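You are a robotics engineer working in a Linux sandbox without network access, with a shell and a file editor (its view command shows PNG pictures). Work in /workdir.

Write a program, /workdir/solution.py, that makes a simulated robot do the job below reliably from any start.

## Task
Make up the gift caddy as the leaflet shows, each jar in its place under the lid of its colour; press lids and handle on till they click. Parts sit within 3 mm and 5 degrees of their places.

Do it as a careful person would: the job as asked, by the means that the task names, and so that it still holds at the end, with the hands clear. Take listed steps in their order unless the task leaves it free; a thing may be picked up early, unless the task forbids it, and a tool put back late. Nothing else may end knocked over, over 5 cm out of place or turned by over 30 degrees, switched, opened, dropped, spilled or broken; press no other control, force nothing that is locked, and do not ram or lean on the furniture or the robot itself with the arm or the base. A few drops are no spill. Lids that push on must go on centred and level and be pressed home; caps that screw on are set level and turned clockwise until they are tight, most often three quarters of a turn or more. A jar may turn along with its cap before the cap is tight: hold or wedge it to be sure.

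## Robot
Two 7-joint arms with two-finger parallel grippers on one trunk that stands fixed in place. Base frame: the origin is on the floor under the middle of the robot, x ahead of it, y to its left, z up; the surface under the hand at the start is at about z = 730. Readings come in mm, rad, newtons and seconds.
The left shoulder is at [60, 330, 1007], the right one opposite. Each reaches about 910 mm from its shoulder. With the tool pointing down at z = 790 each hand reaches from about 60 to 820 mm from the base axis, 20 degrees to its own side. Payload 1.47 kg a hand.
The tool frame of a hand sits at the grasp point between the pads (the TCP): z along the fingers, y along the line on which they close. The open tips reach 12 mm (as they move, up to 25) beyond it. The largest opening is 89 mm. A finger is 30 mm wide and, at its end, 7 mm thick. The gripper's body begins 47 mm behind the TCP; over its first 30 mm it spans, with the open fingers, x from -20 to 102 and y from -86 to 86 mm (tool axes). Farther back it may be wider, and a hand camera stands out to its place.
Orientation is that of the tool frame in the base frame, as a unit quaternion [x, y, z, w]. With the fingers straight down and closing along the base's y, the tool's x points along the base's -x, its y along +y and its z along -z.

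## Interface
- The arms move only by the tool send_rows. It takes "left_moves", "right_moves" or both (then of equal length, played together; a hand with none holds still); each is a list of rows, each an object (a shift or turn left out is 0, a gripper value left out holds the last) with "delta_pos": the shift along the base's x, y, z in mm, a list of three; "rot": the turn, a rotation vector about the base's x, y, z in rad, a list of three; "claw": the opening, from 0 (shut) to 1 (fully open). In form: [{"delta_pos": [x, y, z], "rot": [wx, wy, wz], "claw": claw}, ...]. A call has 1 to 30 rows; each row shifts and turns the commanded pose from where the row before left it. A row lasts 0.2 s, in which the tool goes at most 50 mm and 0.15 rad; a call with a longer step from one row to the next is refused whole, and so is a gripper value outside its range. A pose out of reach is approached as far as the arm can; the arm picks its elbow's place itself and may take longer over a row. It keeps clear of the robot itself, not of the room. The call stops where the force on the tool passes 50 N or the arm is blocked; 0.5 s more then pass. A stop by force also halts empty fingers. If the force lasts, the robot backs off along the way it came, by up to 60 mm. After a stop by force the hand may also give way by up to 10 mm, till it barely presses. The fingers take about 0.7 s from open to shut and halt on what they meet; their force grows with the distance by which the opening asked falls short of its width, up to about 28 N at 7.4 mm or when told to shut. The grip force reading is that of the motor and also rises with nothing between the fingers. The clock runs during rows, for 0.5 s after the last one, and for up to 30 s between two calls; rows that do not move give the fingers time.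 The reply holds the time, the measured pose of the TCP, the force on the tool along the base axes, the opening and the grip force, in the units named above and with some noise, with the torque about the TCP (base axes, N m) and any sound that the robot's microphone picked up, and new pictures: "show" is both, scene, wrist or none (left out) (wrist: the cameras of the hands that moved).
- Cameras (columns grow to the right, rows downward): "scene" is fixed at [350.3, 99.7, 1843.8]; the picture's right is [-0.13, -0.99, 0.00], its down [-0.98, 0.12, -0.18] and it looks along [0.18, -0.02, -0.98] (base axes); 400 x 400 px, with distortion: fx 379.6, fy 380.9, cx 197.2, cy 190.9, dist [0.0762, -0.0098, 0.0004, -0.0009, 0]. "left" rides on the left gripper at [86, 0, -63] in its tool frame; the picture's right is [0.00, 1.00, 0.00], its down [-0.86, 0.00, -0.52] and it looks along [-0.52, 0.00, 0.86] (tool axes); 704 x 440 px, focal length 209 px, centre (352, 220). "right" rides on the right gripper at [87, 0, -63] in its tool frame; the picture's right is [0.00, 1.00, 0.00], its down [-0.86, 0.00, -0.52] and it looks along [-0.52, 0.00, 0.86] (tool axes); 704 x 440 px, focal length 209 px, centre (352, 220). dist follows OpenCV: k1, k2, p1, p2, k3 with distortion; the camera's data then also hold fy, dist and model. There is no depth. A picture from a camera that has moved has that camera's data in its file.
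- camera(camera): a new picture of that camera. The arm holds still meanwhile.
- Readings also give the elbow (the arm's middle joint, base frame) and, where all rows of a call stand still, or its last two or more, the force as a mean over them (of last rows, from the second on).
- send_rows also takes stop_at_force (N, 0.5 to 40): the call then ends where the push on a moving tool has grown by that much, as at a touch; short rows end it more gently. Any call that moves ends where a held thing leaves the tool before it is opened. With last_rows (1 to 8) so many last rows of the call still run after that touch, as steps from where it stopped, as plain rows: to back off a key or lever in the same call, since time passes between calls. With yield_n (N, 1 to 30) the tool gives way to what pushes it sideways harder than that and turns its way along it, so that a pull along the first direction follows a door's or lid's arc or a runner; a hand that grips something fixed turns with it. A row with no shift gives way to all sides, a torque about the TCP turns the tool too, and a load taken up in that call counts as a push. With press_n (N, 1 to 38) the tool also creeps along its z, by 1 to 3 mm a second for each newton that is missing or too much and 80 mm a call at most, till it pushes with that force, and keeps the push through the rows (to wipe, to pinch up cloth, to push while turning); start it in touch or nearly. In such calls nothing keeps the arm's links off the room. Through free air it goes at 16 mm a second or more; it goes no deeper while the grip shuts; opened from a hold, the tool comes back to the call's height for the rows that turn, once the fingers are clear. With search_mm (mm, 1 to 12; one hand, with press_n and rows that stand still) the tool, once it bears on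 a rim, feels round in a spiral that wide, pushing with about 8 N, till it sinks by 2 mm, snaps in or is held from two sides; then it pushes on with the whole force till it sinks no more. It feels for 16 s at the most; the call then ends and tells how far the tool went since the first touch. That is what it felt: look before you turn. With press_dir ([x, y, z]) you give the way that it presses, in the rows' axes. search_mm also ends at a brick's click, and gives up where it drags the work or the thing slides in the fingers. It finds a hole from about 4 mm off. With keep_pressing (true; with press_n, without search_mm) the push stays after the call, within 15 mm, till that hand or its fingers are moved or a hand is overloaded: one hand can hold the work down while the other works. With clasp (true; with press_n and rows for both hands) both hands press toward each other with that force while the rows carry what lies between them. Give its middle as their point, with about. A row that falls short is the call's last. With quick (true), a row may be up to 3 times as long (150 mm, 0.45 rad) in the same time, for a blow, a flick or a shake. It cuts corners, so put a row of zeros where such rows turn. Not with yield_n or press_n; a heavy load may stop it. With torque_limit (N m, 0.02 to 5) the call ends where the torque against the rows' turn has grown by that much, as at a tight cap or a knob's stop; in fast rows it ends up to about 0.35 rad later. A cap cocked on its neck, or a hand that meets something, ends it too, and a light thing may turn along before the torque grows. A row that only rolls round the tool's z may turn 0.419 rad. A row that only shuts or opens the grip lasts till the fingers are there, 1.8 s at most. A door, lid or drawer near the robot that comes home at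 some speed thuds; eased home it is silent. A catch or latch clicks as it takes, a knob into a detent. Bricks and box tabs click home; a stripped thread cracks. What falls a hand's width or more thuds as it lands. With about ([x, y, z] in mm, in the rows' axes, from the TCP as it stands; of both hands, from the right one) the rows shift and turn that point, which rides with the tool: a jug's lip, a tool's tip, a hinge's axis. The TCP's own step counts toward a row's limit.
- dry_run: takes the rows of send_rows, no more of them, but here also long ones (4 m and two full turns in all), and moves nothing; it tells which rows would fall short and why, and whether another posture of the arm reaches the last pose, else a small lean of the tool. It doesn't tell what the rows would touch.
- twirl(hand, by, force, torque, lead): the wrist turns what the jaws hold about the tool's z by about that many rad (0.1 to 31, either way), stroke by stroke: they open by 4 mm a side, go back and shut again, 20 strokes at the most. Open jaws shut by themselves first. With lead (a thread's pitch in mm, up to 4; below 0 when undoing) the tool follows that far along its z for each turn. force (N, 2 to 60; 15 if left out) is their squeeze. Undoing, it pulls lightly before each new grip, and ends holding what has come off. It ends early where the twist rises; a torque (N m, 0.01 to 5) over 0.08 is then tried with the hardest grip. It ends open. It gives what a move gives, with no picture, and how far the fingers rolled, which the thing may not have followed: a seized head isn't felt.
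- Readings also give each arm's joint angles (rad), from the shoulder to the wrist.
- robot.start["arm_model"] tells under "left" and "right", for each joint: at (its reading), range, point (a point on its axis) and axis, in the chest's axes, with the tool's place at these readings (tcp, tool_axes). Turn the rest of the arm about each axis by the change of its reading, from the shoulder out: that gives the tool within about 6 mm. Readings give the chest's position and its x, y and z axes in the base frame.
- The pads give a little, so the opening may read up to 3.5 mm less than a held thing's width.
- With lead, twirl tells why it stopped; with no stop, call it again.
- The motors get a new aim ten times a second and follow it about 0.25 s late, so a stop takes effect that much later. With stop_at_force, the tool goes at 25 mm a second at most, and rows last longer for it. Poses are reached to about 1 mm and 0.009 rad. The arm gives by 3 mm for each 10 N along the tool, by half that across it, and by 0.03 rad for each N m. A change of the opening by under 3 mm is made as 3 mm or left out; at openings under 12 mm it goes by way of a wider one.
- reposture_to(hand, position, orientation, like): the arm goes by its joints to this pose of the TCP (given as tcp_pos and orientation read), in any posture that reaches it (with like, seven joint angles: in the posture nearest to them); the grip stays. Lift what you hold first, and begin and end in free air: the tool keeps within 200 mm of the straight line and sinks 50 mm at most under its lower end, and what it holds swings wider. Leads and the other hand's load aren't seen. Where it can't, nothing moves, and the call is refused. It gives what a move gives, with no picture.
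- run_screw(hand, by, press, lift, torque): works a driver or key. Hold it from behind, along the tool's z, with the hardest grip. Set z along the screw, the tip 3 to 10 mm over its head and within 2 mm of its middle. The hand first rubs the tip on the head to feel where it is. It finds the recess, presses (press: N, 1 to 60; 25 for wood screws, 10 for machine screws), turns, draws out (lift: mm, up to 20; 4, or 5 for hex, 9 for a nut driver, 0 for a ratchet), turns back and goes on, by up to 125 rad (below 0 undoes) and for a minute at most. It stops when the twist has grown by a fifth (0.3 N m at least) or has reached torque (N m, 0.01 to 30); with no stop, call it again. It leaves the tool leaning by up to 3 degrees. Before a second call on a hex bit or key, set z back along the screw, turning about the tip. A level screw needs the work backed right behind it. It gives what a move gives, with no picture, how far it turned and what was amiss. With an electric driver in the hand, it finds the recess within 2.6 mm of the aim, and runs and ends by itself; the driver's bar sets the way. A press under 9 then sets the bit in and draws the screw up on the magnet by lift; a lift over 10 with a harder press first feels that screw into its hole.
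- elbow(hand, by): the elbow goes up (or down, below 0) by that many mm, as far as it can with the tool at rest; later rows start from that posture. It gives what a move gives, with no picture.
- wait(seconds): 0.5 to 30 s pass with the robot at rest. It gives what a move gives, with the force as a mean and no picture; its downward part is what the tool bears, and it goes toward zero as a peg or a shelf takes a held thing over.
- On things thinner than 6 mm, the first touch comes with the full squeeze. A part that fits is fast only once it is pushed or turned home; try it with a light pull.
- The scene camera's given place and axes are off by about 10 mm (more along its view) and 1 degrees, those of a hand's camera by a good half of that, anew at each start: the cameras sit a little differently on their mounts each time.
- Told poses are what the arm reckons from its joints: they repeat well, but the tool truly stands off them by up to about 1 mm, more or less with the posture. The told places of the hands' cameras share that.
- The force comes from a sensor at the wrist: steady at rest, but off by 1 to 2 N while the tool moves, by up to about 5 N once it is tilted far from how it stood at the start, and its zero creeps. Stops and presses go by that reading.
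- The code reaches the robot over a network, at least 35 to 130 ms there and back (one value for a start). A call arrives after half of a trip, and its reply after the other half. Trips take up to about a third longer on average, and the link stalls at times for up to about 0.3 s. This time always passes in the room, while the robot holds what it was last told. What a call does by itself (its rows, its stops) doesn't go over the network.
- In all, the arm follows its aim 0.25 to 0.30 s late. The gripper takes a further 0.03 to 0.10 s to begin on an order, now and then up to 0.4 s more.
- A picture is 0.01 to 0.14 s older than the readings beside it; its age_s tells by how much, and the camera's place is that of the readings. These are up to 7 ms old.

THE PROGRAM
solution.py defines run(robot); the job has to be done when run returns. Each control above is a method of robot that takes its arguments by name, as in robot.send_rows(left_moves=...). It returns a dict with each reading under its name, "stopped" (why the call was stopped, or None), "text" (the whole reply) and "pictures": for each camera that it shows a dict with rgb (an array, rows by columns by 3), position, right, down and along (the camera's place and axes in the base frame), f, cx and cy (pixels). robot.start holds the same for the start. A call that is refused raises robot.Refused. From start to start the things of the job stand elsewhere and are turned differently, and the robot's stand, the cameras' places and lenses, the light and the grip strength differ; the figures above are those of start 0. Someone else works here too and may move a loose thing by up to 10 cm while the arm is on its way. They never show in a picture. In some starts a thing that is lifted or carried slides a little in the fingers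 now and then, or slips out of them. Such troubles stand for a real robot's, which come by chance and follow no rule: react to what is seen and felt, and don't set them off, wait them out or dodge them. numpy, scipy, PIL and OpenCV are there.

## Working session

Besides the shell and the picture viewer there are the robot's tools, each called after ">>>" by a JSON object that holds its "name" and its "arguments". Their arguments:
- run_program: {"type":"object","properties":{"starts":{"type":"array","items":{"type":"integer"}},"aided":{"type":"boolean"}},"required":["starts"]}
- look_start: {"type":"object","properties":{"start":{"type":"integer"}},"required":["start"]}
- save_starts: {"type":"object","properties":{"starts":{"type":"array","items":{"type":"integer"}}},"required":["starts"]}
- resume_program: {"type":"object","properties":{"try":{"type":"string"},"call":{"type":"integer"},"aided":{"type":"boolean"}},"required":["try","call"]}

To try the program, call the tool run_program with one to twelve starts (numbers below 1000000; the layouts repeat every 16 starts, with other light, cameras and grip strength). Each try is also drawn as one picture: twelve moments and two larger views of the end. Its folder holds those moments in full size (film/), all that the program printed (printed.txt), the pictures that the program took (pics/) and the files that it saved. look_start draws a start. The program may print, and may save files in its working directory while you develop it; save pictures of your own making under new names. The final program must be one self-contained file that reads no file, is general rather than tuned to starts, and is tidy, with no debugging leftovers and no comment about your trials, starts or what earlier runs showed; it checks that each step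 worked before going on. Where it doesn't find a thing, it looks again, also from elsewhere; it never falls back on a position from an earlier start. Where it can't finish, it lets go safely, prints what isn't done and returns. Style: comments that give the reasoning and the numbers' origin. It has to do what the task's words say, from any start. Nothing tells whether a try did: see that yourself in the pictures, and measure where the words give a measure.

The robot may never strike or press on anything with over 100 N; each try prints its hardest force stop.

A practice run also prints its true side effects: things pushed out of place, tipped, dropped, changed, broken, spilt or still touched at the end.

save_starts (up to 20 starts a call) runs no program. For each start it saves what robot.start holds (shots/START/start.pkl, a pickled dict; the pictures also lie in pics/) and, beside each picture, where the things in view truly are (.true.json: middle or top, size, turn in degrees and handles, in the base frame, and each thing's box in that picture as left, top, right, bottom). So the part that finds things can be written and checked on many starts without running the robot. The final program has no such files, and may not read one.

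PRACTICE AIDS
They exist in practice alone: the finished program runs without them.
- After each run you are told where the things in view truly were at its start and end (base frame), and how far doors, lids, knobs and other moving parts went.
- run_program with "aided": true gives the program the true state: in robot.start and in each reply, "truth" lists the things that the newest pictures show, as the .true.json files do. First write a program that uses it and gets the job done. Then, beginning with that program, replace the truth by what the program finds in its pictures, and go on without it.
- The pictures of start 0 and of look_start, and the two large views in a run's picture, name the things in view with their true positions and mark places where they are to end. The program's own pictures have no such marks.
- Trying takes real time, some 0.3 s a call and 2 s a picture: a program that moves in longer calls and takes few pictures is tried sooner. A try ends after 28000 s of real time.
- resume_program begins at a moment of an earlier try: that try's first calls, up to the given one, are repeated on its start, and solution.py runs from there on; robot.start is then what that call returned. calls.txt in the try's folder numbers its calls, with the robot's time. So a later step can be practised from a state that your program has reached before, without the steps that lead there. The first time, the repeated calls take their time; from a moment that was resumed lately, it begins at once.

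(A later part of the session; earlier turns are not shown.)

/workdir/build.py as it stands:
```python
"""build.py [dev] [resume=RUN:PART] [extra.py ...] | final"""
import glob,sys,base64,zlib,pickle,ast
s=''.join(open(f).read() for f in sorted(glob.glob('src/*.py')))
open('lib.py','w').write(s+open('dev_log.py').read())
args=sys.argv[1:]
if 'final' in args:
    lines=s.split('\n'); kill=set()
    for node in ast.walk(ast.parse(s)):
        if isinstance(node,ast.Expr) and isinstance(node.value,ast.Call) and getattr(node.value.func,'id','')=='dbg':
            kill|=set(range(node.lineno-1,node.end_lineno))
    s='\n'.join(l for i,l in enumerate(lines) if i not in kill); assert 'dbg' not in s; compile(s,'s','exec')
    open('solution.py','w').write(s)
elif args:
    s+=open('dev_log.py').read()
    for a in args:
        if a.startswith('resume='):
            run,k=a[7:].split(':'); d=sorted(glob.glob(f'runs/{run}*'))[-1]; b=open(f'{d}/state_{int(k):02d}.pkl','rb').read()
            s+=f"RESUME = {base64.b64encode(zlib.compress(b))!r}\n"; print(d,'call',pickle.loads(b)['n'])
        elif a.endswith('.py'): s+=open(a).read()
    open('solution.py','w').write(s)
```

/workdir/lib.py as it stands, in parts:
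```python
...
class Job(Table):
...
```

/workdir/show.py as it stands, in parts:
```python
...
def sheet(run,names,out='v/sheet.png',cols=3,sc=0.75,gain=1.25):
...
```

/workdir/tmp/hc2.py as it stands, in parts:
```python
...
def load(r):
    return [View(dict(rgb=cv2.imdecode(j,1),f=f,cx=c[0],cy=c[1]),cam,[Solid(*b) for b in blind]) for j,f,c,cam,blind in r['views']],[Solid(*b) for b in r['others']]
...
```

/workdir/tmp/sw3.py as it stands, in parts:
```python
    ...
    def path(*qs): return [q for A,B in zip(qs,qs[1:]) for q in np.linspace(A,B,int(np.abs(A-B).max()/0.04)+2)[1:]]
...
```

```bash
cd /workdir && awk '/blue lid: /{f=1} f' runs/055_start140/dbg.txt | head -130 | cut -c1-170; grep -n "blue jar" runs/055_start140/dbg.txt | head -12 | cut -c1-170
```

```text
300   613 blue lid: left cost 12.0 tilt 22 x -2 yaw -45 -> -45 [ 0.7  0.9  0.   1.3  0.1  0.6 -0.2]
304   621   fit blue lid: 0.77 [ 0.1 -1.   0. ] [ 0.  0.  0.]  ERR [-0.1 -0.3  0. ]
306   625   gripped 58.0 [ 0.3 -0.   0.7] [ 0.1  0.1  0.1]
308   630   in hand 1 0.81 0.8  [-0.5  0.5 -1.6]  ERR [-0.2 -0.8  0.5]
308   630   fit caddy: 0.42 [-1.2  3.3  0. ] [ 0.   0.  -0.4]  ERR [-0.7  1.7  0. ]
308   630 find again caddy
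318   653   candidate caddy [ 734.4   88.7  730. ] [ 0.  0.  1.] 0.78  ERR [ 7.4 -0.7  0. ]
318   653   candidate caddy [ 741.8  161.4  730. ] [ 0.  0.  1.] 0.55  ERR [ 14.7  72.    0. ]
318   653   candidate caddy [ 732.7   73.3  730. ] [ 0.  0.  1.] 0.44  ERR [  5.7 -16.2   0. ]
318   653   candidate caddy [ 662.5   96.2  730. ] [ 0.  0.  1.] 0.34  ERR [-64.5   6.8   0. ]
318   653   candidate caddy [ 738.5  129.3  730. ] [ 0.  0.  1.] 0.37  ERR [ 11.5  39.9   0. ]
318   653   candidate caddy [ 694.4   56.7  730. ] [ 0.  0.  1.] 0.39  ERR [-37.1 -36.2   0. ]
318   653   candidate caddy [ 622.5   65.2  730. ] [ 0.  0.  1.] 0.27  ERR [-108.9  -27.8    0. ]
318   653   candidate caddy [719.  -55.3 730. ] [ 0.  0.  1.] 0.34  ERR [  -8.  -144.7    0. ]
318   653   candidate caddy [ 589.6  105.5  730. ] [ 0.  0.  1.] 0.27  ERR [-137.4   16.     0. ]
318   653   candidate caddy [ 726.7   16.2  730. ] [ 0.  0.  1.] 0.36  ERR [ -0.3 -73.2   0. ]
318   653   candidate caddy [ 586.6   78.2  730. ] [ 0.  0.  1.] 0.28  ERR [-140.4  -11.2    0. ]
318   653   candidate caddy [ 660.8   79.9  730. ] [ 0.  0.  1.] 0.22  ERR [-66.3  -9.5   0. ]
318   653   candidate caddy [ 580.1   19.8  730. ] [ 0.  0.  1.] 0.27  ERR [-147.   -69.6    0. ]
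318   653   candidate caddy [735.1 -21.1 730. ] [ 0.  0.  1.] 0.21  ERR [   3.7 -114.1    0. ]
318   653   candidate caddy [776.6 -55.  730. ] [ 0.  0.  1.] 0.19  ERR [  41.6 -144.     0. ]
318   653   candidate caddy [ 748.3  233.1  730. ] [ 0.  0.  1.] 0.36  ERR [  21.3  143.8    0. ]
318   653   candidate caddy [ 548.7   62.8  730. ] [ 0.  0.  1.] 0.24  ERR [-182.7  -30.2    0. ]
318   653   candidate caddy [ 669.4  169.2  730. ] [ 0.  0.  1.] 0.28  ERR [-57.6  79.8   0. ]
318   653   candidate caddy [ 594.1  148.6  730. ] [ 0.  0.  1.] 0.28  ERR [-132.9   59.2    0. ]
318   653   candidate caddy [731.4 -94.1 730. ] [ 0.  0.  1.] 0.24  ERR [  -0.  -187.1    0. ]
318   653   candidate caddy [ 769.    90.5  730. ] [ 0.  0.  1.] 0.21  ERR [ 34.    1.5   0. ]
318   653   candidate caddy [ 702.   129.5  730. ] [ 0.  0.  1.] 0.32  ERR [-29.5  36.5   0. ]
318   653   candidate caddy [ 703.8 -127.4  730. ] [ 0.  0.  1.] 0.28  ERR [ -23.2 -216.8    0. ]
318   653   candidate caddy [ 769.    16.1  730. ] [ 0.  0.  1.] 0.13  ERR [ 34.  -72.9   0. ]
318   653   merits caddy [0.44, 0.55, 0.78]  ERR [ 7.4 -0.7  0. ]
318   653 found caddy 0 [ 734.   89.  730.]  ERR [ 7.4 -0.7  0. ]
318   653 TROUBLE the caddy has been moved
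323   668   in hand 2 0.59 0.6  [ 0.6 -0.6  0.4]  ERR [ 0.1 -1.4  0.3]
323   668   held  ERR [ 0.4 -1.7  0.7]
323   668   fit caddy: 0.64 [-0.2  0.8  0. ] [ 0.   0.   0.1]  ERR [ 7.1  0.1  0. ]
323   668   fit blue jar: 0.25 [-1.8 -6.3  0. ] [ 0.  0. -0.]  ERR [ 70.3 -15.2   0. ]
326   674   lowered [ 0.8 -0.2 15.3] [-0.1  0.5  1. ] True
329   677   lowered [ 0.8 -0.2 15.3] [-0.1  0.2  1.1] True
332   680   lowered [ 0.3 -0.3 15.1] [-0.2  0.5  0.9] True
335   683   lowered [  0.4   0.2  15.1] [ 0.  -0.1  1. ] True
338   686   lowered [ 0.8 -0.1 14.9] [-0.6  0.1  0.7] True
341   689   lowered [ 0.7 -0.3 15. ] [-0.3  0.3  0.7] True
344   692   lowered [  0.5   0.3  15.3] [-0.2  0.1  0.8] True
345   693 TROUBLE the blue lid caught on the jar's rim
348   702   lowered [ 0.2 -0.2  1.4] [-0.4  0.1  0.6] True
351   705   fit blue lid: 0.87 [-0.9  1.   0. ] [ 0.  0.  0.]  ERR [ 0.2 -0.2  0. ]
351   705 blue lid: left cost 13.5 tilt 30 x -5 yaw -30 -> -45 [ 0.5  0.1  0.2  2.8  0.4 -0.3 -0.2]
355   713   fit blue lid: 0.96 [-0.2 -0.2  0. ] [ 0.  0.  0.]  ERR [ 0.  -0.4  0. ]
357   718   gripped 58.0 [-0.3  0.   0.1] [ 0.1  0.1  0.2]
359   725   in hand 1 0.75 0.73  [ 0.1 -0.1 -0.4]  ERR [ 0.   0.2 -1.5]
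359   725   fit caddy: 0.53 [ 0.2  1.6  0. ] [ 0.   0.   0.1]  ERR [ 7.4  1.8  0. ]
359   725   fit blue jar: 0.18 [-3.9 -3.2  0. ] [ 0.  0. -0.]  ERR [ 68.4 -10.4   0. ]
362   731   lowered [ 0.  -0.  13.7] [ 0.2  0.3  0.5] True
365   733   lowered [  0.2   0.1  13.7] [ 0.4  0.2  0.4] True
368   736   lowered [ 0.2 -0.7 13.4] [ 0.2 -0.1  0.7] True
371   740   lowered [ 0.5 -0.3 13.6] [ 0.   0.2  0.5] True
374   743   lowered [ 0.6 -0.3 13.7] [ 0.3  0.3  0.7] True
377   746   lowered [ 0.1 -1.4 13.5] [ 0.3 -0.1  0.4] True
380   749   lowered [ 0.9 -0.9 13.6] [-0.4  0.   0.8] True
381   750 TROUBLE the blue lid caught on the jar's rim
386   758   in hand 2 0.6 0.53  [ 0.3 -0.3  0.8]  ERR [-0.4 -0.4 -0.7]
386   758   held  ERR [-0.2 -0.6 -0. ]
386   758   fit caddy: 0.62 [-0.3 -2.3  0. ] [ 0.  0. -0.]  ERR [ 7.  -0.5  0. ]
386   758   fit blue jar: 0.17 [ 4.4  5.9  0. ] [ 0.  0. -0.]  ERR [76.4 -3.7  0. ]
389   765   lowered [  0.9   0.   14.4] [ 0.1  0.1  0.4] True
392   768   lowered [  0.6   0.4  14.2] [ 0.   0.   0.6] True
395   771   lowered [ 0.9 -0.4 14.4] [-0.1  0.2  1. ] True
398   774   lowered [  0.7   0.4  14.3] [-0.3 -0.2  0.8] True
401   778   lowered [  0.5   0.5  14.4] [-0.1  0.1  0.8] True
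404   781   lowered [ 1.1 -0.4 14.2] [ 0.1 -0.2  0.8] True
407   784   lowered [ 0.1 -0.3 14.2] [ 0.2 -0.3  0.5] True
408   784 TROUBLE the blue lid caught on the jar's rim
411   794   lowered [-0.1 -0.9 -0.2] [-0.9  0.   2.7] False
414   797   fit blue lid: 0.93 [ 0.3  0.1  0. ] [ 0.  0.  0.]  ERR [ 0.2  0.2  0. ]
414   797 blue lid: left cost 13.4 tilt 30 x -5 yaw -45 -> -45 [ 0.6  0.5  0.1  2.1  0.3  0.  -0.4]
421   810   fit blue lid: 0.96 [-0.4 -0.5  0. ] [ 0.  0. -0.]  ERR [-0.2 -0.2  0. ]
423   814   gripped 58.0 [-0.2  0.  -0.1] [ 0.4  0.  -0.5]
425   819   in hand 1 0.7 0.7  [ 0.1 -0.1 -1.1]  ERR [-0.8 -0.5  0. ]
425   819   fit caddy: 0.53 [ 0.2  1.4  0. ] [ 0.   0.   0.1]  ERR [ 7.2  0.9  0. ]
425   819   fit blue jar: 0.19 [-3.  -4.6  0. ] [ 0.  0.  0.]  ERR [ 69.2 -12.7   0. ]
428   825   lowered [  0.8   0.3  14.6] [-0.1  0.1  0.9] True
431   828   lowered [ 0.7 -0.1 14.5] [-0.4  0.   0.8] True
434   831   lowered [ 0.4 -0.8 14.5] [-0.4 -0.4  1. ] True
437   834   lowered [ 0.9 -0.6 14.3] [-0.1 -0.3  0.7] True
440   837   lowered [ 0.6 -0.  14.4] [-0.1  0.   1.4] True
443   840   lowered [  0.1   0.3  14.4] [ 0.1  0.1  1. ] True
446   843   lowered [  1.1   0.6  14.4] [-0.3 -0.3  0.9] True
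447   844 TROUBLE the blue lid caught on the jar's rim
452   853   in hand 2 0.59 0.6  [ 0.4 -0.4  0.3]  ERR [-0.5 -0.7 -0.7]
452   853   held  ERR [-0.3 -0.9 -0.4]
452   853   fit caddy: 0.58 [-0.1 -1.2  0. ] [ 0.   0.  -0.1]  ERR [ 7.1 -0.3  0. ]
452   853   fit blue jar: 0.17 [-3.3 -1.2  0. ] [ 0.  0. -0.]  ERR [ 68.8 -10.5   0. ]
455   860   lowered [ 0.8 -0.8 14.7] [-0.1  0.3  0.3] True
458   862   lowered [  0.2   0.4  14.9] [ 0.  -0.2  0.5] True
461   865   lowered [ 0.4 -0.6 14.6] [-0.1  0.   0.9] True
464   868   lowered [  0.3   0.2  14.9] [-0.3 -0.2  0.5] True
467   872   lowered [  0.4   0.5  14.7] [-0.3 -0.2  0.9] True
470   874   lowered [ 1.1 -0.2 14.7] [-0.6 -0.3  0.7] True
473   877   lowered [  0.9   0.   14.8] [ 0.  -0.2  1.1] True
474   878 TROUBLE the blue lid caught on the jar's rim
477   888   lowered [ 0.6  0.1  0.3] [ 0.5 -0.7  3.1] False
480   891   fit blue lid: 0.93 [ 0.2  0.5  0. ] [ 0.  0.  0.]  ERR [-0.2 -0.4  0. ]
480   891 blue lid: left cost 13.4 tilt 30 x -5 yaw -45 -> -45 [ 0.6  0.5  0.1  2.1  0.3  0.  -0.4]
484   899   fit blue lid: 0.95 [ 0.   0.1  0. ] [ 0.  0. -0.]  ERR [-0.1 -0.3  0. ]
486   904   gripped 58.0 [-0.4  0.   0.2] [ 0.2  0.1 -0.2]
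488   909   in hand 1 0.71 0.65  [-0.1  0.1 -1.1]  ERR [-0.4 -1.5 -0.4]
488   909   fit caddy: 0.54 [ 0.1  1.3  0. ] [ 0.   0.   0.1]  ERR [ 7.3  0.9  0. ]
488   909   fit blue jar: 0.23 [-1.  -6.7  0. ] [ 0.  0.  0.]  ERR [ 71.3 -14.8   0. ]
491   915   lowered [ 0.4 -0.2 14.1] [ 0.2  0.1  0.4] True
494   918   lowered [ 0.3 -0.5 14.1] [ 0.  -0.2  0.8] True
497   921   lowered [ 1.2 -0.4 14.3] [-0.2  0.2  0.8] True
500   924   lowered [ 0.3 -0.1 14.2] [ 0.1 -0.1  1.1] True
503   927   lowered [  0.3   0.3  14.4] [-0.1  0.3  0.4] True
506   930   lowered [ 0.2 -0.7 14.3] [ 0.2  0.2  0.6] True
509   933   lowered [  0.3   0.1  14.3] [ 0.2  0.   0.8] True
510   934 TROUBLE the blue lid caught on the jar's rim
515   942   in hand 2 0.49 0.52  [ 0.2 -0.2  0.9]  ERR [-0.2 -1.2 -0.8]
515   942   held  ERR [-0.1 -1.3  0. ]
515   942   fit caddy: 0.59 [-0.3 -1.3  0. ] [ 0.   0.  -0.1]  ERR [ 6.9 -0.3  0. ]
515   942   fit blue jar: 0.16 [ 5.4  5.   0. ] [ 0.  0. -0.]  ERR [77.3 -4.4  0. ]
518   949   lowered [  0.1   0.   15.3] [ 0.3  0.5  0.8] True
521   952   lowered [  0.5   0.1  15.2] [ 0.2  0.1  0.5] True
524   955   lowered [  0.2   0.3  15.2] [ 0.6  0.   1. ] True
527   958   lowered [  0.5   0.7  14.9] [ 0.2  0.3  0.7] True
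530   961   lowered [  0.2   0.3  15.1] [ 0.  -0.2  1.2] True
533   964   lowered [  0.7   0.4  15. ] [ 0.1  0.2  0.5] True
536   967   lowered [  1.4   0.6  15. ] [ 0.   0.1  0.6] True
537   968 TROUBLE the blue lid caught on the jar's rim
540   977   lowered [ 0.3  0.9  0.7] [ 0.6 -0.8  2.1] False
147:173   390 blue jar: left cost 15.3 tilt 8 x -1 yaw 0 -> -45 [ 0.1  0.2 -0.   2.2 -0.   0.6  0.1]
148:177   399   fit blue jar: 0.39 [ 1.3  1.5  0. ] [ 0.  0.  0.]  ERR [ 1.1  1.1  0. ]
154:186   418   fit blue jar: 0.43 [-0.1 -0.2  0. ] [ 0.  0.  0.]  ERR [ 0.3 -1.7  0. ]
274:323   668   fit blue jar: 0.25 [-1.8 -6.3  0. ] [ 0.  0. -0.]  ERR [ 70.3 -15.2   0. ]
290:359   725   fit blue jar: 0.18 [-3.9 -3.2  0. ] [ 0.  0. -0.]  ERR [ 68.4 -10.4   0. ]
302:386   758   fit blue jar: 0.17 [ 4.4  5.9  0. ] [ 0.  0. -0.]  ERR [76.4 -3.7  0. ]
318:425   819   fit blue jar: 0.19 [-3.  -4.6  0. ] [ 0.  0.  0.]  ERR [ 69.2 -12.7   0. ]
330:452   853   fit blue jar: 0.17 [-3.3 -1.2  0. ] [ 0.  0. -0.]  ERR [ 68.8 -10.5   0. ]
346:488   909   fit blue jar: 0.23 [-1.  -6.7  0. ] [ 0.  0.  0.]  ERR [ 71.3 -14.8   0. ]
358:515   942   fit blue jar: 0.16 [ 5.4  5.   0. ] [ 0.  0. -0.]  ERR [77.3 -4.4  0. ]
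374:551   998   fit blue jar: 0.22 [-1.3 -5.7  0. ] [ 0.  0. -0.]  ERR [ 71.  -13.4   0. ]
386:578  1032   fit blue jar: 0.13 [ 6.2  3.9  0. ] [ 0.  0.  0.]  ERR [78.1 -5.4  0. ]
```

```bash
cd /workdir && tail -62 runs/054_start136/calls.txt | tr '\n' ';'; ls runs/054_start136/pics/*.png | tail -14; ls runs/054_start136/film; echo; tail -45 runs/054_start131/calls.txt | tr '\n' ';';  ls runs/054_start131/pics/*.png | tail -14
```

```text
154 332.0 s send_rows;155 333.0 s send_rows;156 337.7 s send_rows;157 339.4 s send_rows;158 340.6 s send_rows;159 341.9 s send_rows;160 342.9 s send_rows;161 345.8 s send_rows;162 347.0 s send_rows;163 348.4 s reposture_to;164 349.6 s send_rows;165 350.6 s send_rows;166 353.1 s send_rows;167 354.9 s send_rows;168 356.9 s send_rows;169 358.6 s reposture_to;170 360.1 s send_rows;171 361.1 s send_rows;172 364.1 s reposture_to;173 365.2 s send_rows;174 370.5 s reposture_to;175 371.6 s send_rows;176 389.5 s reposture_to;177 390.6 s send_rows;178 391.6 s send_rows;179 393.4 s reposture_to;180 394.5 s send_rows;181 398.6 s reposture_to;182 399.7 s send_rows;183 412.9 s send_rows;184 415.4 s reposture_to;185 416.4 s send_rows;186 419.1 s send_rows;187 420.9 s send_rows;188 422.1 s send_rows;189 429.0 s send_rows;190 430.5 s send_rows;191 431.6 s send_rows;192 433.2 s send_rows;193 434.9 s send_rows;194 439.8 s send_rows;195 440.9 s send_rows;196 442.5 s send_rows;197 445.7 s send_rows;198 446.8 s send_rows;199 448.4 s send_rows;200 451.0 s send_rows;201 452.2 s send_rows;202 453.8 s send_rows;203 456.1 s send_rows;204 457.3 s send_rows;205 458.9 s send_rows;206 462.3 s send_rows;207 463.4 s send_rows;208 465.0 s send_rows;209 468.7 s send_rows;210 470.3 s send_rows;211 472.1 s send_rows;212 473.4 s send_rows;213 478.2 s send_rows;214 479.3 s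 send_rows;215 482.0 s reposture_to;runs/054_start136/pics/171_left.png
runs/054_start136/pics/175_left.png
runs/054_start136/pics/181_left.png
runs/054_start136/pics/184_left.png
runs/054_start136/pics/189_left.png
runs/054_start136/pics/194_left.png
runs/054_start136/pics/200_left.png
runs/054_start136/pics/206_left.png
runs/054_start136/pics/208_left.png
runs/054_start136/pics/211_left.png
runs/054_start136/pics/215_left.png
runs/054_start136/pics/217_left.png
runs/054_start136/pics/219_left.png
runs/054_start136/pics/223_left.png
00_0s.png
01_25s.png
02_45s.png
03_84s.png
04_108s.png
05_141s.png
06_169s.png
07_211s.png
08_261s.png
09_332s.png
10_391s.png
11_482s.png

352 716.9 s send_rows;353 717.9 s send_rows;354 720.6 s send_rows;355 721.9 s send_rows;356 723.1 s send_rows;357 727.2 s send_rows;358 728.3 s send_rows;359 731.8 s reposture_to;360 733.0 s send_rows;361 734.1 s send_rows;362 741.0 s send_rows;363 743.9 s send_rows;364 745.1 s send_rows;365 751.6 s send_rows;366 752.6 s send_rows;367 753.9 s send_rows;368 755.1 s send_rows;369 756.2 s send_rows;370 757.2 s send_rows;371 761.5 s reposture_to;372 762.7 s send_rows;373 764.8 s send_rows;374 768.6 s reposture_to;375 770.0 s send_rows;376 771.1 s send_rows;377 773.8 s send_rows;378 775.1 s send_rows;379 776.3 s send_rows;380 778.1 s send_rows;381 780.1 s send_rows;382 784.2 s reposture_to;383 785.4 s send_rows;384 786.9 s send_rows;385 787.9 s send_rows;386 790.4 s reposture_to;387 791.4 s send_rows;388 796.7 s reposture_to;389 797.8 s send_rows;390 812.6 s reposture_to;391 813.6 s send_rows;392 817.0 s reposture_to;393 818.1 s send_rows;394 824.0 s reposture_to;395 825.1 s send_rows;396 842.0 s reposture_to;runs/054_start131/pics/382_left.png
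runs/054_start131/pics/393_left.png
runs/054_start131/pics/398_left.png
runs/054_start131/pics/404_left.png
runs/054_start131/pics/407_right.png
runs/054_start131/pics/415_left.png
runs/054_start131/pics/416_right.png
runs/054_start131/pics/423_right.png
runs/054_start131/pics/432_right.png
runs/054_start131/pics/434_right.png
runs/054_start131/pics/436_right.png
runs/054_start131/pics/439_right.png
runs/054_start131/pics/441_right.png
runs/054_start131/pics/443_right.png
```

```bash
cd /workdir && cat > tmp/sheet2.py <<'E'
import sys,cv2,numpy as np,glob,os
d=sys.argv[1]; names=sys.argv[2:]
tiles=[]
for n in names:
    f=glob.glob(f'{d}/pics/{n}_*.png')[0]; im=cv2.imread(f); im=cv2.resize(im,(560,350)); cv2.putText(im,os.path.basename(f),(5,20),0,0.7,(0,255,255),2); tiles.append(im)
while len(tiles)%3: tiles.append(tiles[0]*0)
cv2.imwrite('tmp/sheet.png',np.vstack([np.hstack(tiles[i:i+3]) for i in range(0,len(tiles),3)]))
E
python tmp/sheet2.py runs/054_start136 194 200 206 208 211 215 217 219 223; cp tmp/sheet.png tmp/s136.png; python tmp/sheet2.py runs/054_start131 423 432 434 436 439 441 443; cp tmp/sheet.png tmp/s131.png; python - <<'E'
import json,glob
for d,ns in (('054_start136',(194,200,206,208,211,215,217,219,223)),('054_start131',(423,432,434,436,439,441,443))):
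    for n in ns:
        p=json.load(open(glob.glob(f'runs/{d}/pics/{n}_*.json')[0])); print(d,n,p['position'],p['along'],p.get('t'))
E
```

```text
054_start136 194 [756.2, 46.4, 921.9] [-0.2796, 0.2761, -0.9195] None
054_start136 200 [759.5, 310.1, 914.6] [-0.3951, 0.0016, -0.9187] None
054_start136 206 [609.4, 312.8, 1051.4] [-0.1424, 0.004, -0.9898] None
054_start136 208 [536.5, 384.2, 1010.9] [0.1815, -0.0935, -0.9789] None
054_start136 211 [572.7, 189.3, 1011.0] [0.1332, 0.1505, -0.9796] None
054_start136 215 [661.9, 354.1, 1035.6] [-0.1435, -0.002, -0.9897] None
054_start136 217 [668.1, 385.4, 1036.1] [-0.1322, 0.0568, -0.9896] None
054_start136 219 [634.5, 229.7, 995.1] [0.1257, 0.1623, -0.9788] None
054_start136 223 [786.3, 408.2, 871.0] [-0.3736, -0.3573, -0.8561] None
054_start131 423 [639.1, -288.6, 1030.4] [0.2364, -0.0006, -0.9717] None
054_start131 432 [585.3, -295.0, 1122.3] [-0.1382, -0.0055, -0.9904] None
054_start131 434 [545.1, -170.7, 1079.4] [0.1406, -0.1452, -0.9793] None
054_start131 436 [562.8, -423.5, 1079.5] [0.1168, 0.1678, -0.9789] None
054_start131 439 [514.7, -385.5, 1025.4] [-0.1415, 0.0139, -0.9898] None
054_start131 441 [498.0, -257.0, 982.5] [0.1135, -0.1708, -0.9788] None
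054_start131 443 [467.0, -508.9, 982.7] [0.1538, 0.1429, -0.9777] None
```

View /workdir/tmp/s136.png

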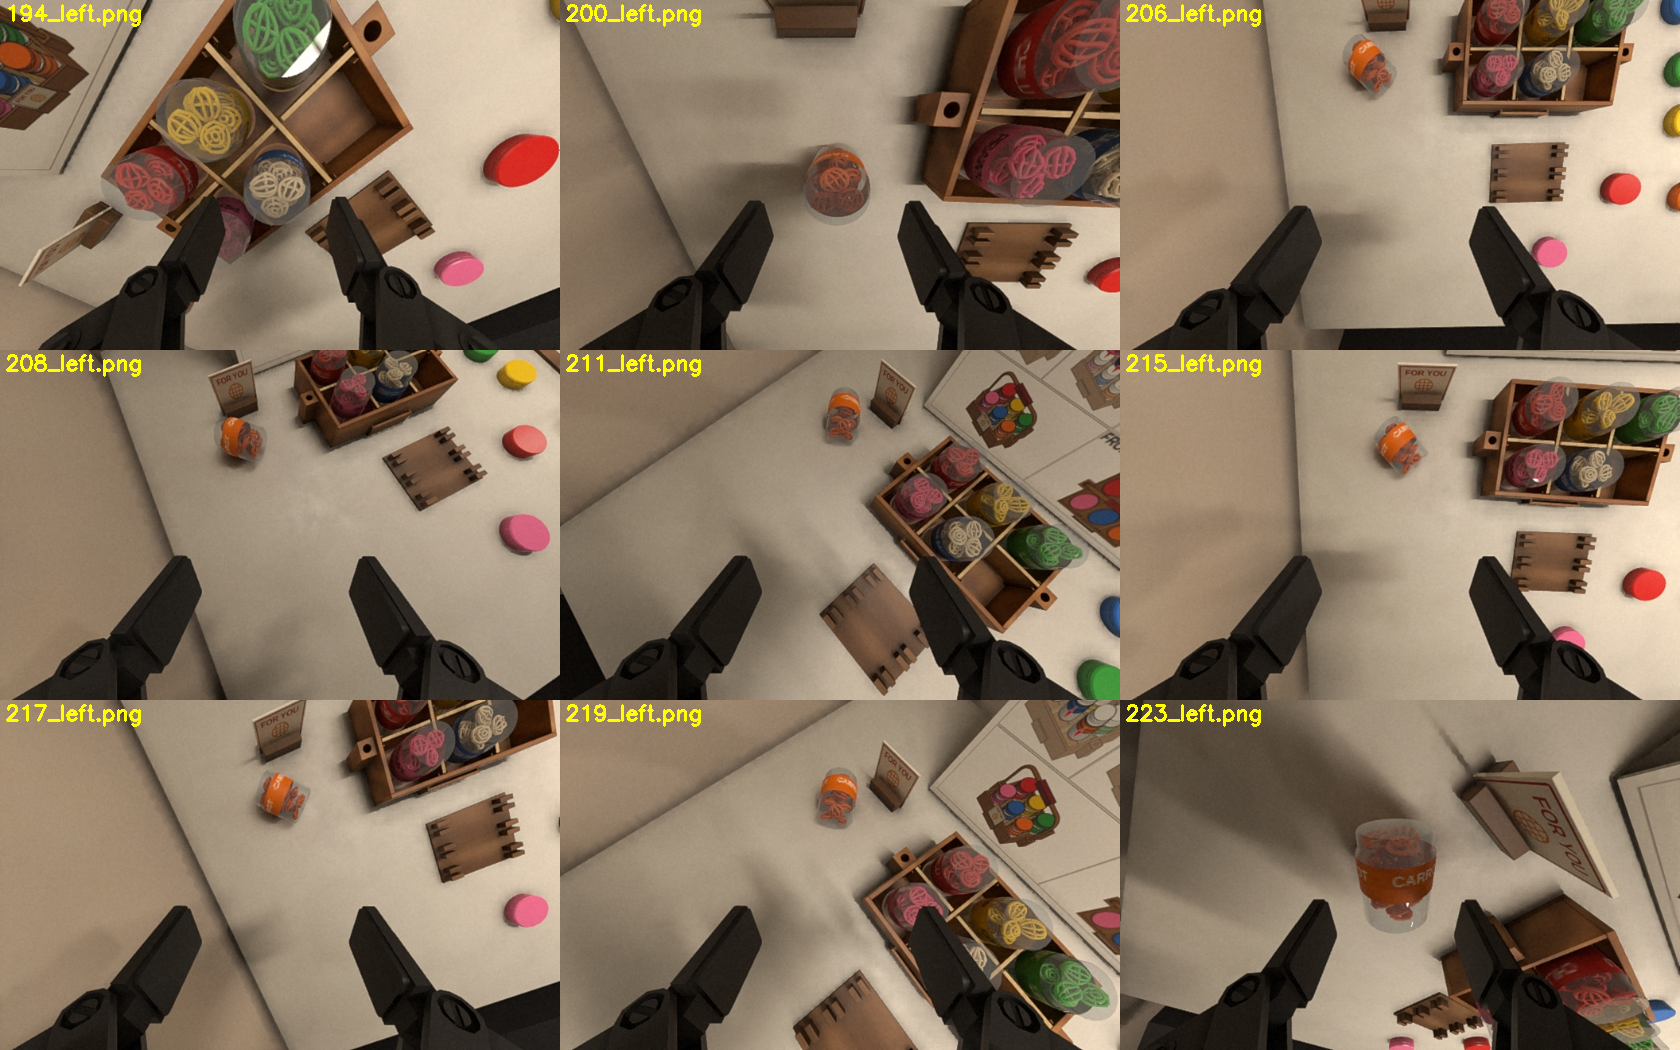

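View /workdir/tmp/s131.png

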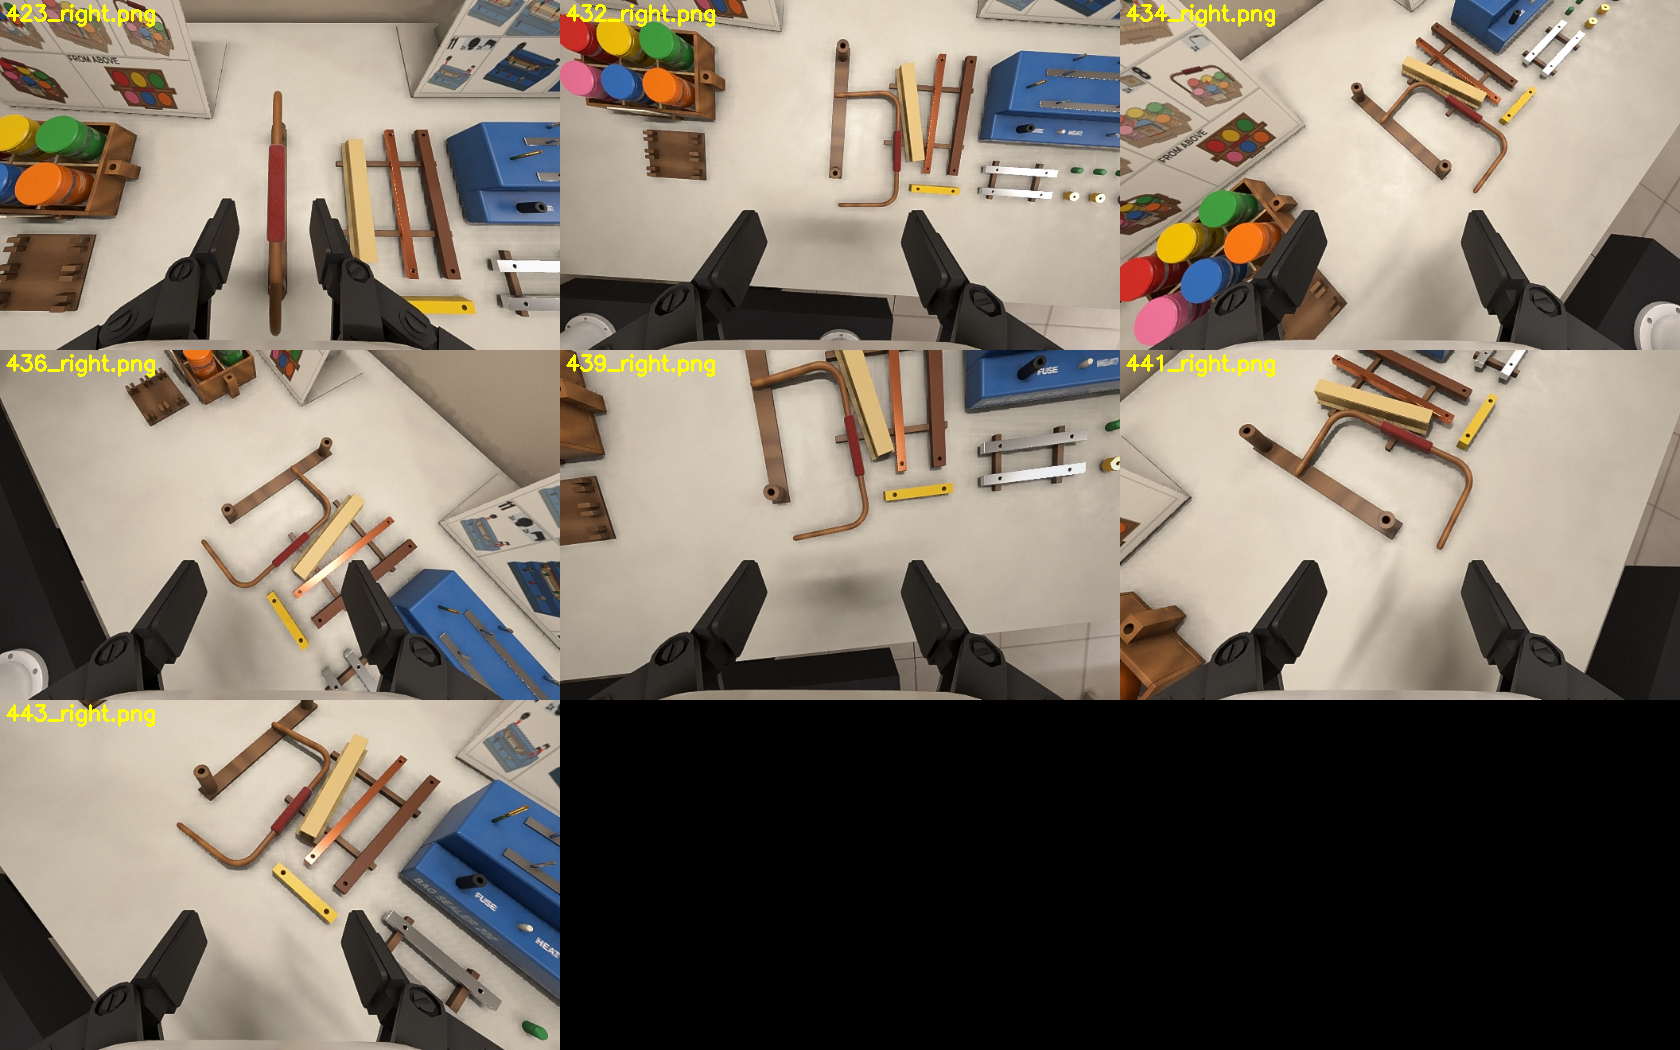

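```bash
cd /workdir && cat > x_lost.py <<'E'
_restore0 = _restore
def _restore(job, st):
    _restore0(job, st)
    for part in job.parts: part.done = part.parent is job.caddy
    first = next(part for part in job.parts if not part.done)
    first.lost, first.origin = True, first.pose
    Job.face_caddy = lambda job: None
E
python build.py dev resume=055_start136:8 x_lost.py
```

```text
runs/055_start136 call 162
```

>>> {"name": "resume_program", "arguments": {"try": "054_start136", "call": 168, "aided": true}}

```text
start 136: the program ran to its end; ended at 493 s after 54 calls; force stops 0; side effects: none; picture: runs/056_start136/film.png
truly, at the start (base frame, mm): gift caddy middle [734.0, 100.0, 753.0], turned -92.0 degrees; long divider middle [590.0, 80.0, 754.0], turned -90.0 degrees; short divider middle [510.0, 80.0, 754.0], turned -90.0 degrees; short divider middle [550.0, 80.0, 754.0], turned -90.0 degrees; red cracker jar middle [889.0, 402.0, 765.0], turned -137.0 degrees; yellow cracker jar middle [399.0, 158.0, 765.0], turned 164.0 degrees; green cracker jar middle [631.0, 436.0, 765.0], turned -26.0 degrees; pink cracker jar middle [572.0, 254.0, 765.0], turned 169.0 degrees; blue cracker jar middle [461.0, 344.0, 765.0], turned 160.0 degrees; orange cracker jar middle [680.0, 310.0, 765.0], turned -126.0 degrees; gift card middle [810.0, 325.0, 768.0], turned -90.0 degrees; red jar lid middle [517.0, -90.0, 737.0], turned 31.0 degrees; yellow jar lid middle [636.0, -184.0, 737.0], turned -102.0 degrees; green jar lid middle [721.0, -169.0, 737.0], turned 91.0 degrees; pink jar lid middle [395.0, 27.0, 737.0], turned -55.0 degrees; blue jar lid middle [817.0, -145.0, 737.0], turned 59.0 degrees
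truly, at the end (base frame, mm): gift caddy middle [731.0, 101.0, 753.0], turned -92.0 degrees; long divider middle [736.0, 101.0, 756.0], turned -92.0 degrees; short divider middle [735.0, 65.0, 756.0], turned -2.0 degrees; short divider middle [737.0, 137.0, 756.0], turned -2.0 degrees; red cracker jar middle [775.0, 171.0, 771.0], turned -151.0 degrees; yellow cracker jar middle [771.0, 99.0, 771.0], turned 164.0 degrees; green cracker jar middle [769.0, 27.0, 771.0], turned -83.0 degrees; pink cracker jar middle [702.0, 173.0, 771.0], turned 169.0 degrees; blue cracker jar middle [699.0, 101.0, 771.0], turned 115.0 degrees; orange cracker jar middle [602.0, -59.0, 757.0], turned 90.0 degrees; gift card middle [810.0, 325.0, 768.0], turned -90.0 degrees; red jar lid middle [517.0, -90.0, 737.0], turned 31.0 degrees; yellow jar lid middle [636.0, -184.0, 737.0], turned -102.0 degrees; green jar lid middle [721.0, -169.0, 737.0], turned 91.0 degrees; pink jar lid middle [395.0, 26.0, 737.0], turned -55.0 degrees; blue jar lid middle [817.0, -145.0, 737.0], turned 59.0 degrees
Trying again: something is in the way of the orange jar.
Trying again: the orange jar can't be brought to its place.
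Trying again: something is in the way of the orange jar.
Trying again: something is in the way of the orange jar.
Trying again: something is in the way of the orange jar.
Trying again: something is in the way of the orange jar.
Trying again: something is in the way of the orange jar.
Trying again: something is in the way of the orange jar.
Trying again: something is in the way of the orange jar.
Stopped: something is in the way of the orange jar. Not in place: orange jar, red lid, yellow lid, green lid, pink lid, blue lid, orange lid, card, handle.
216 t493 cpu 28
```

```bash
cd /workdir && cut -c1-180 runs/056_start136/dbg.txt | grep -v candidate | head -60; cat logs.py | head -30
```

```text
162     0 find again orange jar
169   372   in cell [ 697.5   33.9  736. ] 0.22  ERR [ -30.5 -319.1   14. ]
169   372   in cell [ 689.6   34.1  806. ] 0.19  ERR [ -38.4 -318.9   14. ]
169   372   scores [ 686.5   64.   759.4] [ 100.   96.   95.   95.   95.   93.]
169   372   scores [ 764.6  388.6  756.6] [ 100.  100.  100.   99.   99.   99.]
169   372   merits orange jar [0.4, 0.4, 0.4, 0.74, 0.74]  ERR [ 0.7 -0.  -0.3]
175   398   in cell [ 690.6   37.3  736. ] 0.21  ERR [ -37.4 -315.7   14. ]
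175   398   in cell [ 691.6   30.4  806. ] 0.28  ERR [ -36.4 -322.6   14. ]
175   398   scores [ 765.1  389.2  757.2] [ 100.  100.   99.   99.   98.   98.]
175   398   merits orange jar [0.5, 0.5, 0.5, 0.73, 0.73]  ERR [ 0.1 -0.2 -0.3]
175   398 found orange jar 90 [ 703.  328.  757.]  ERR [ 0.1 -0.2 -0.3]
175   398 orange jar: left cost 10.2 tilt 0 x -7 yaw -136 -> 0 [-0.   0.8  0.   1.3 -0.   1.  -2.4]
175   398 orange jar: left cost 10.9 tilt 0 x -7 yaw 44 -> -135 [-0.   0.8  0.   1.3 -0.   1.   0.7]
175   398 orange jar: left cost 18.4 tilt 32 x -12 yaw -135 -> -15 [ 0.6  0.3 -0.2  2.2 -0.9  0.6 -1.2]
175   398 aside orange jar
178   414   fit orange jar: 0.54 [-1.4 -1.   0. ] [ 0.  -0.  -0.1]  ERR [-1.2 -1.3 -0.3]
180   418   gripped 52.8 [-0.7 -0.   0.4] [-0.3 -0.1  0.2]
184   429   lowered [-0.8  0.6 30.9] [-0.6  0.8  2.7] True
184   429 TROUBLE something is in the way of the orange jar
185   431 TROUBLE the orange jar can't be brought to its place
188   438   lowered [ 1.2 -0.9 31.2] [ 0.1  0.   0.3] True
188   438 TROUBLE something is in the way of the orange jar
191   444   lowered [  1.1   1.   31.7] [ 0.3 -0.2  0. ] True
191   444 TROUBLE something is in the way of the orange jar
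194   449   lowered [  1.3   0.7  31.8] [-0.1  0.1  1.3] True
194   449 TROUBLE something is in the way of the orange jar
197   454   lowered [ 0.9 -0.6 32. ] [-0.2 -0.1  0.7] True
197   454 TROUBLE something is in the way of the orange jar
200   460   lowered [ 1.1 -0.5 32.1] [-0.7  0.1  1.8] True
200   460 TROUBLE something is in the way of the orange jar
203   467   lowered [-0.7 -1.6 31.7] [-0.3 -0.6  0.7] True
203   467 TROUBLE something is in the way of the orange jar
206   472   lowered [ 0.8 -1.2 32.3] [-0.6 -0.5 -0.2] True
206   472 TROUBLE something is in the way of the orange jar
209   480   lowered [  1.1   1.   33.5] [ 0.1  0.5  1.4] True
209   480 TROUBLE something is in the way of the orange jar
209   480 STOPPED Traceback (most recent call last):
  File "solution.py", line 2467, in run
    self.persist(self.install, part)
    ~~~~~~~~~~~~^^^^^^^^^^^^^^^^^^^^
  File "solution.py", line 2548, in _saving
    return _persist(job, step, *how)
  File "solution.py", line 2435, in persist
    self.regroup(how)
    ~~~~~~~~~~~~^^^^^
  File "solution.py", line 2426, in regroup
    self.set_down(arm, self.free_spots(thing, rests, 4))
    ~~~~~~~~~~~~~^^^^^^^^^^^^^^^^^^^^^^^^^^^^^^^^^^^^^^^
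  File "solution.py", line 2055, in set_down
    raise Trouble(f"something is in the way of the {thing.name}")
<run_path>.Trouble: something is in the way of the orange jar

211   487   lowered [ 0.3 -1.6 33.4] [-0.5 -0.1  1.2] True
216   493 cpu 28
import pickle,cv2,glob,numpy as np
def load(run):
    d=sorted(glob.glob(f'runs/{run}*'))[-1] if '/' not in run else run
    f=open(d+'/log.pkl','rb'); out=[]
    while True:
        try: n,kw,r=pickle.load(f)
        except (EOFError,pickle.UnpicklingError): break
        if isinstance(r,dict) and r.get('pictures'):
            for v in r['pictures'].values(): v['rgb']=cv2.imdecode(v['rgb'],1)
        out.append((n,kw,r))
    return out
class Refused(Exception): pass
class End(BaseException): pass
class Replay:
    Refused=Refused
    def __init__(s,run,strict=True):
        s.log=load(run); s.start=s.log[0][2]; s.i=0; s.strict=strict
    def __getattr__(s,name):
        def call(**kw):
            s.i+=1
            if s.i>=len(s.log): raise End('log ended')
            n,k,r=s.log[s.i]
            if n!=name: raise End(f'call {s.i}: log has {n}, program called {name}')
            if isinstance(r,str): raise Refused(r)
            return r
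        return call
```

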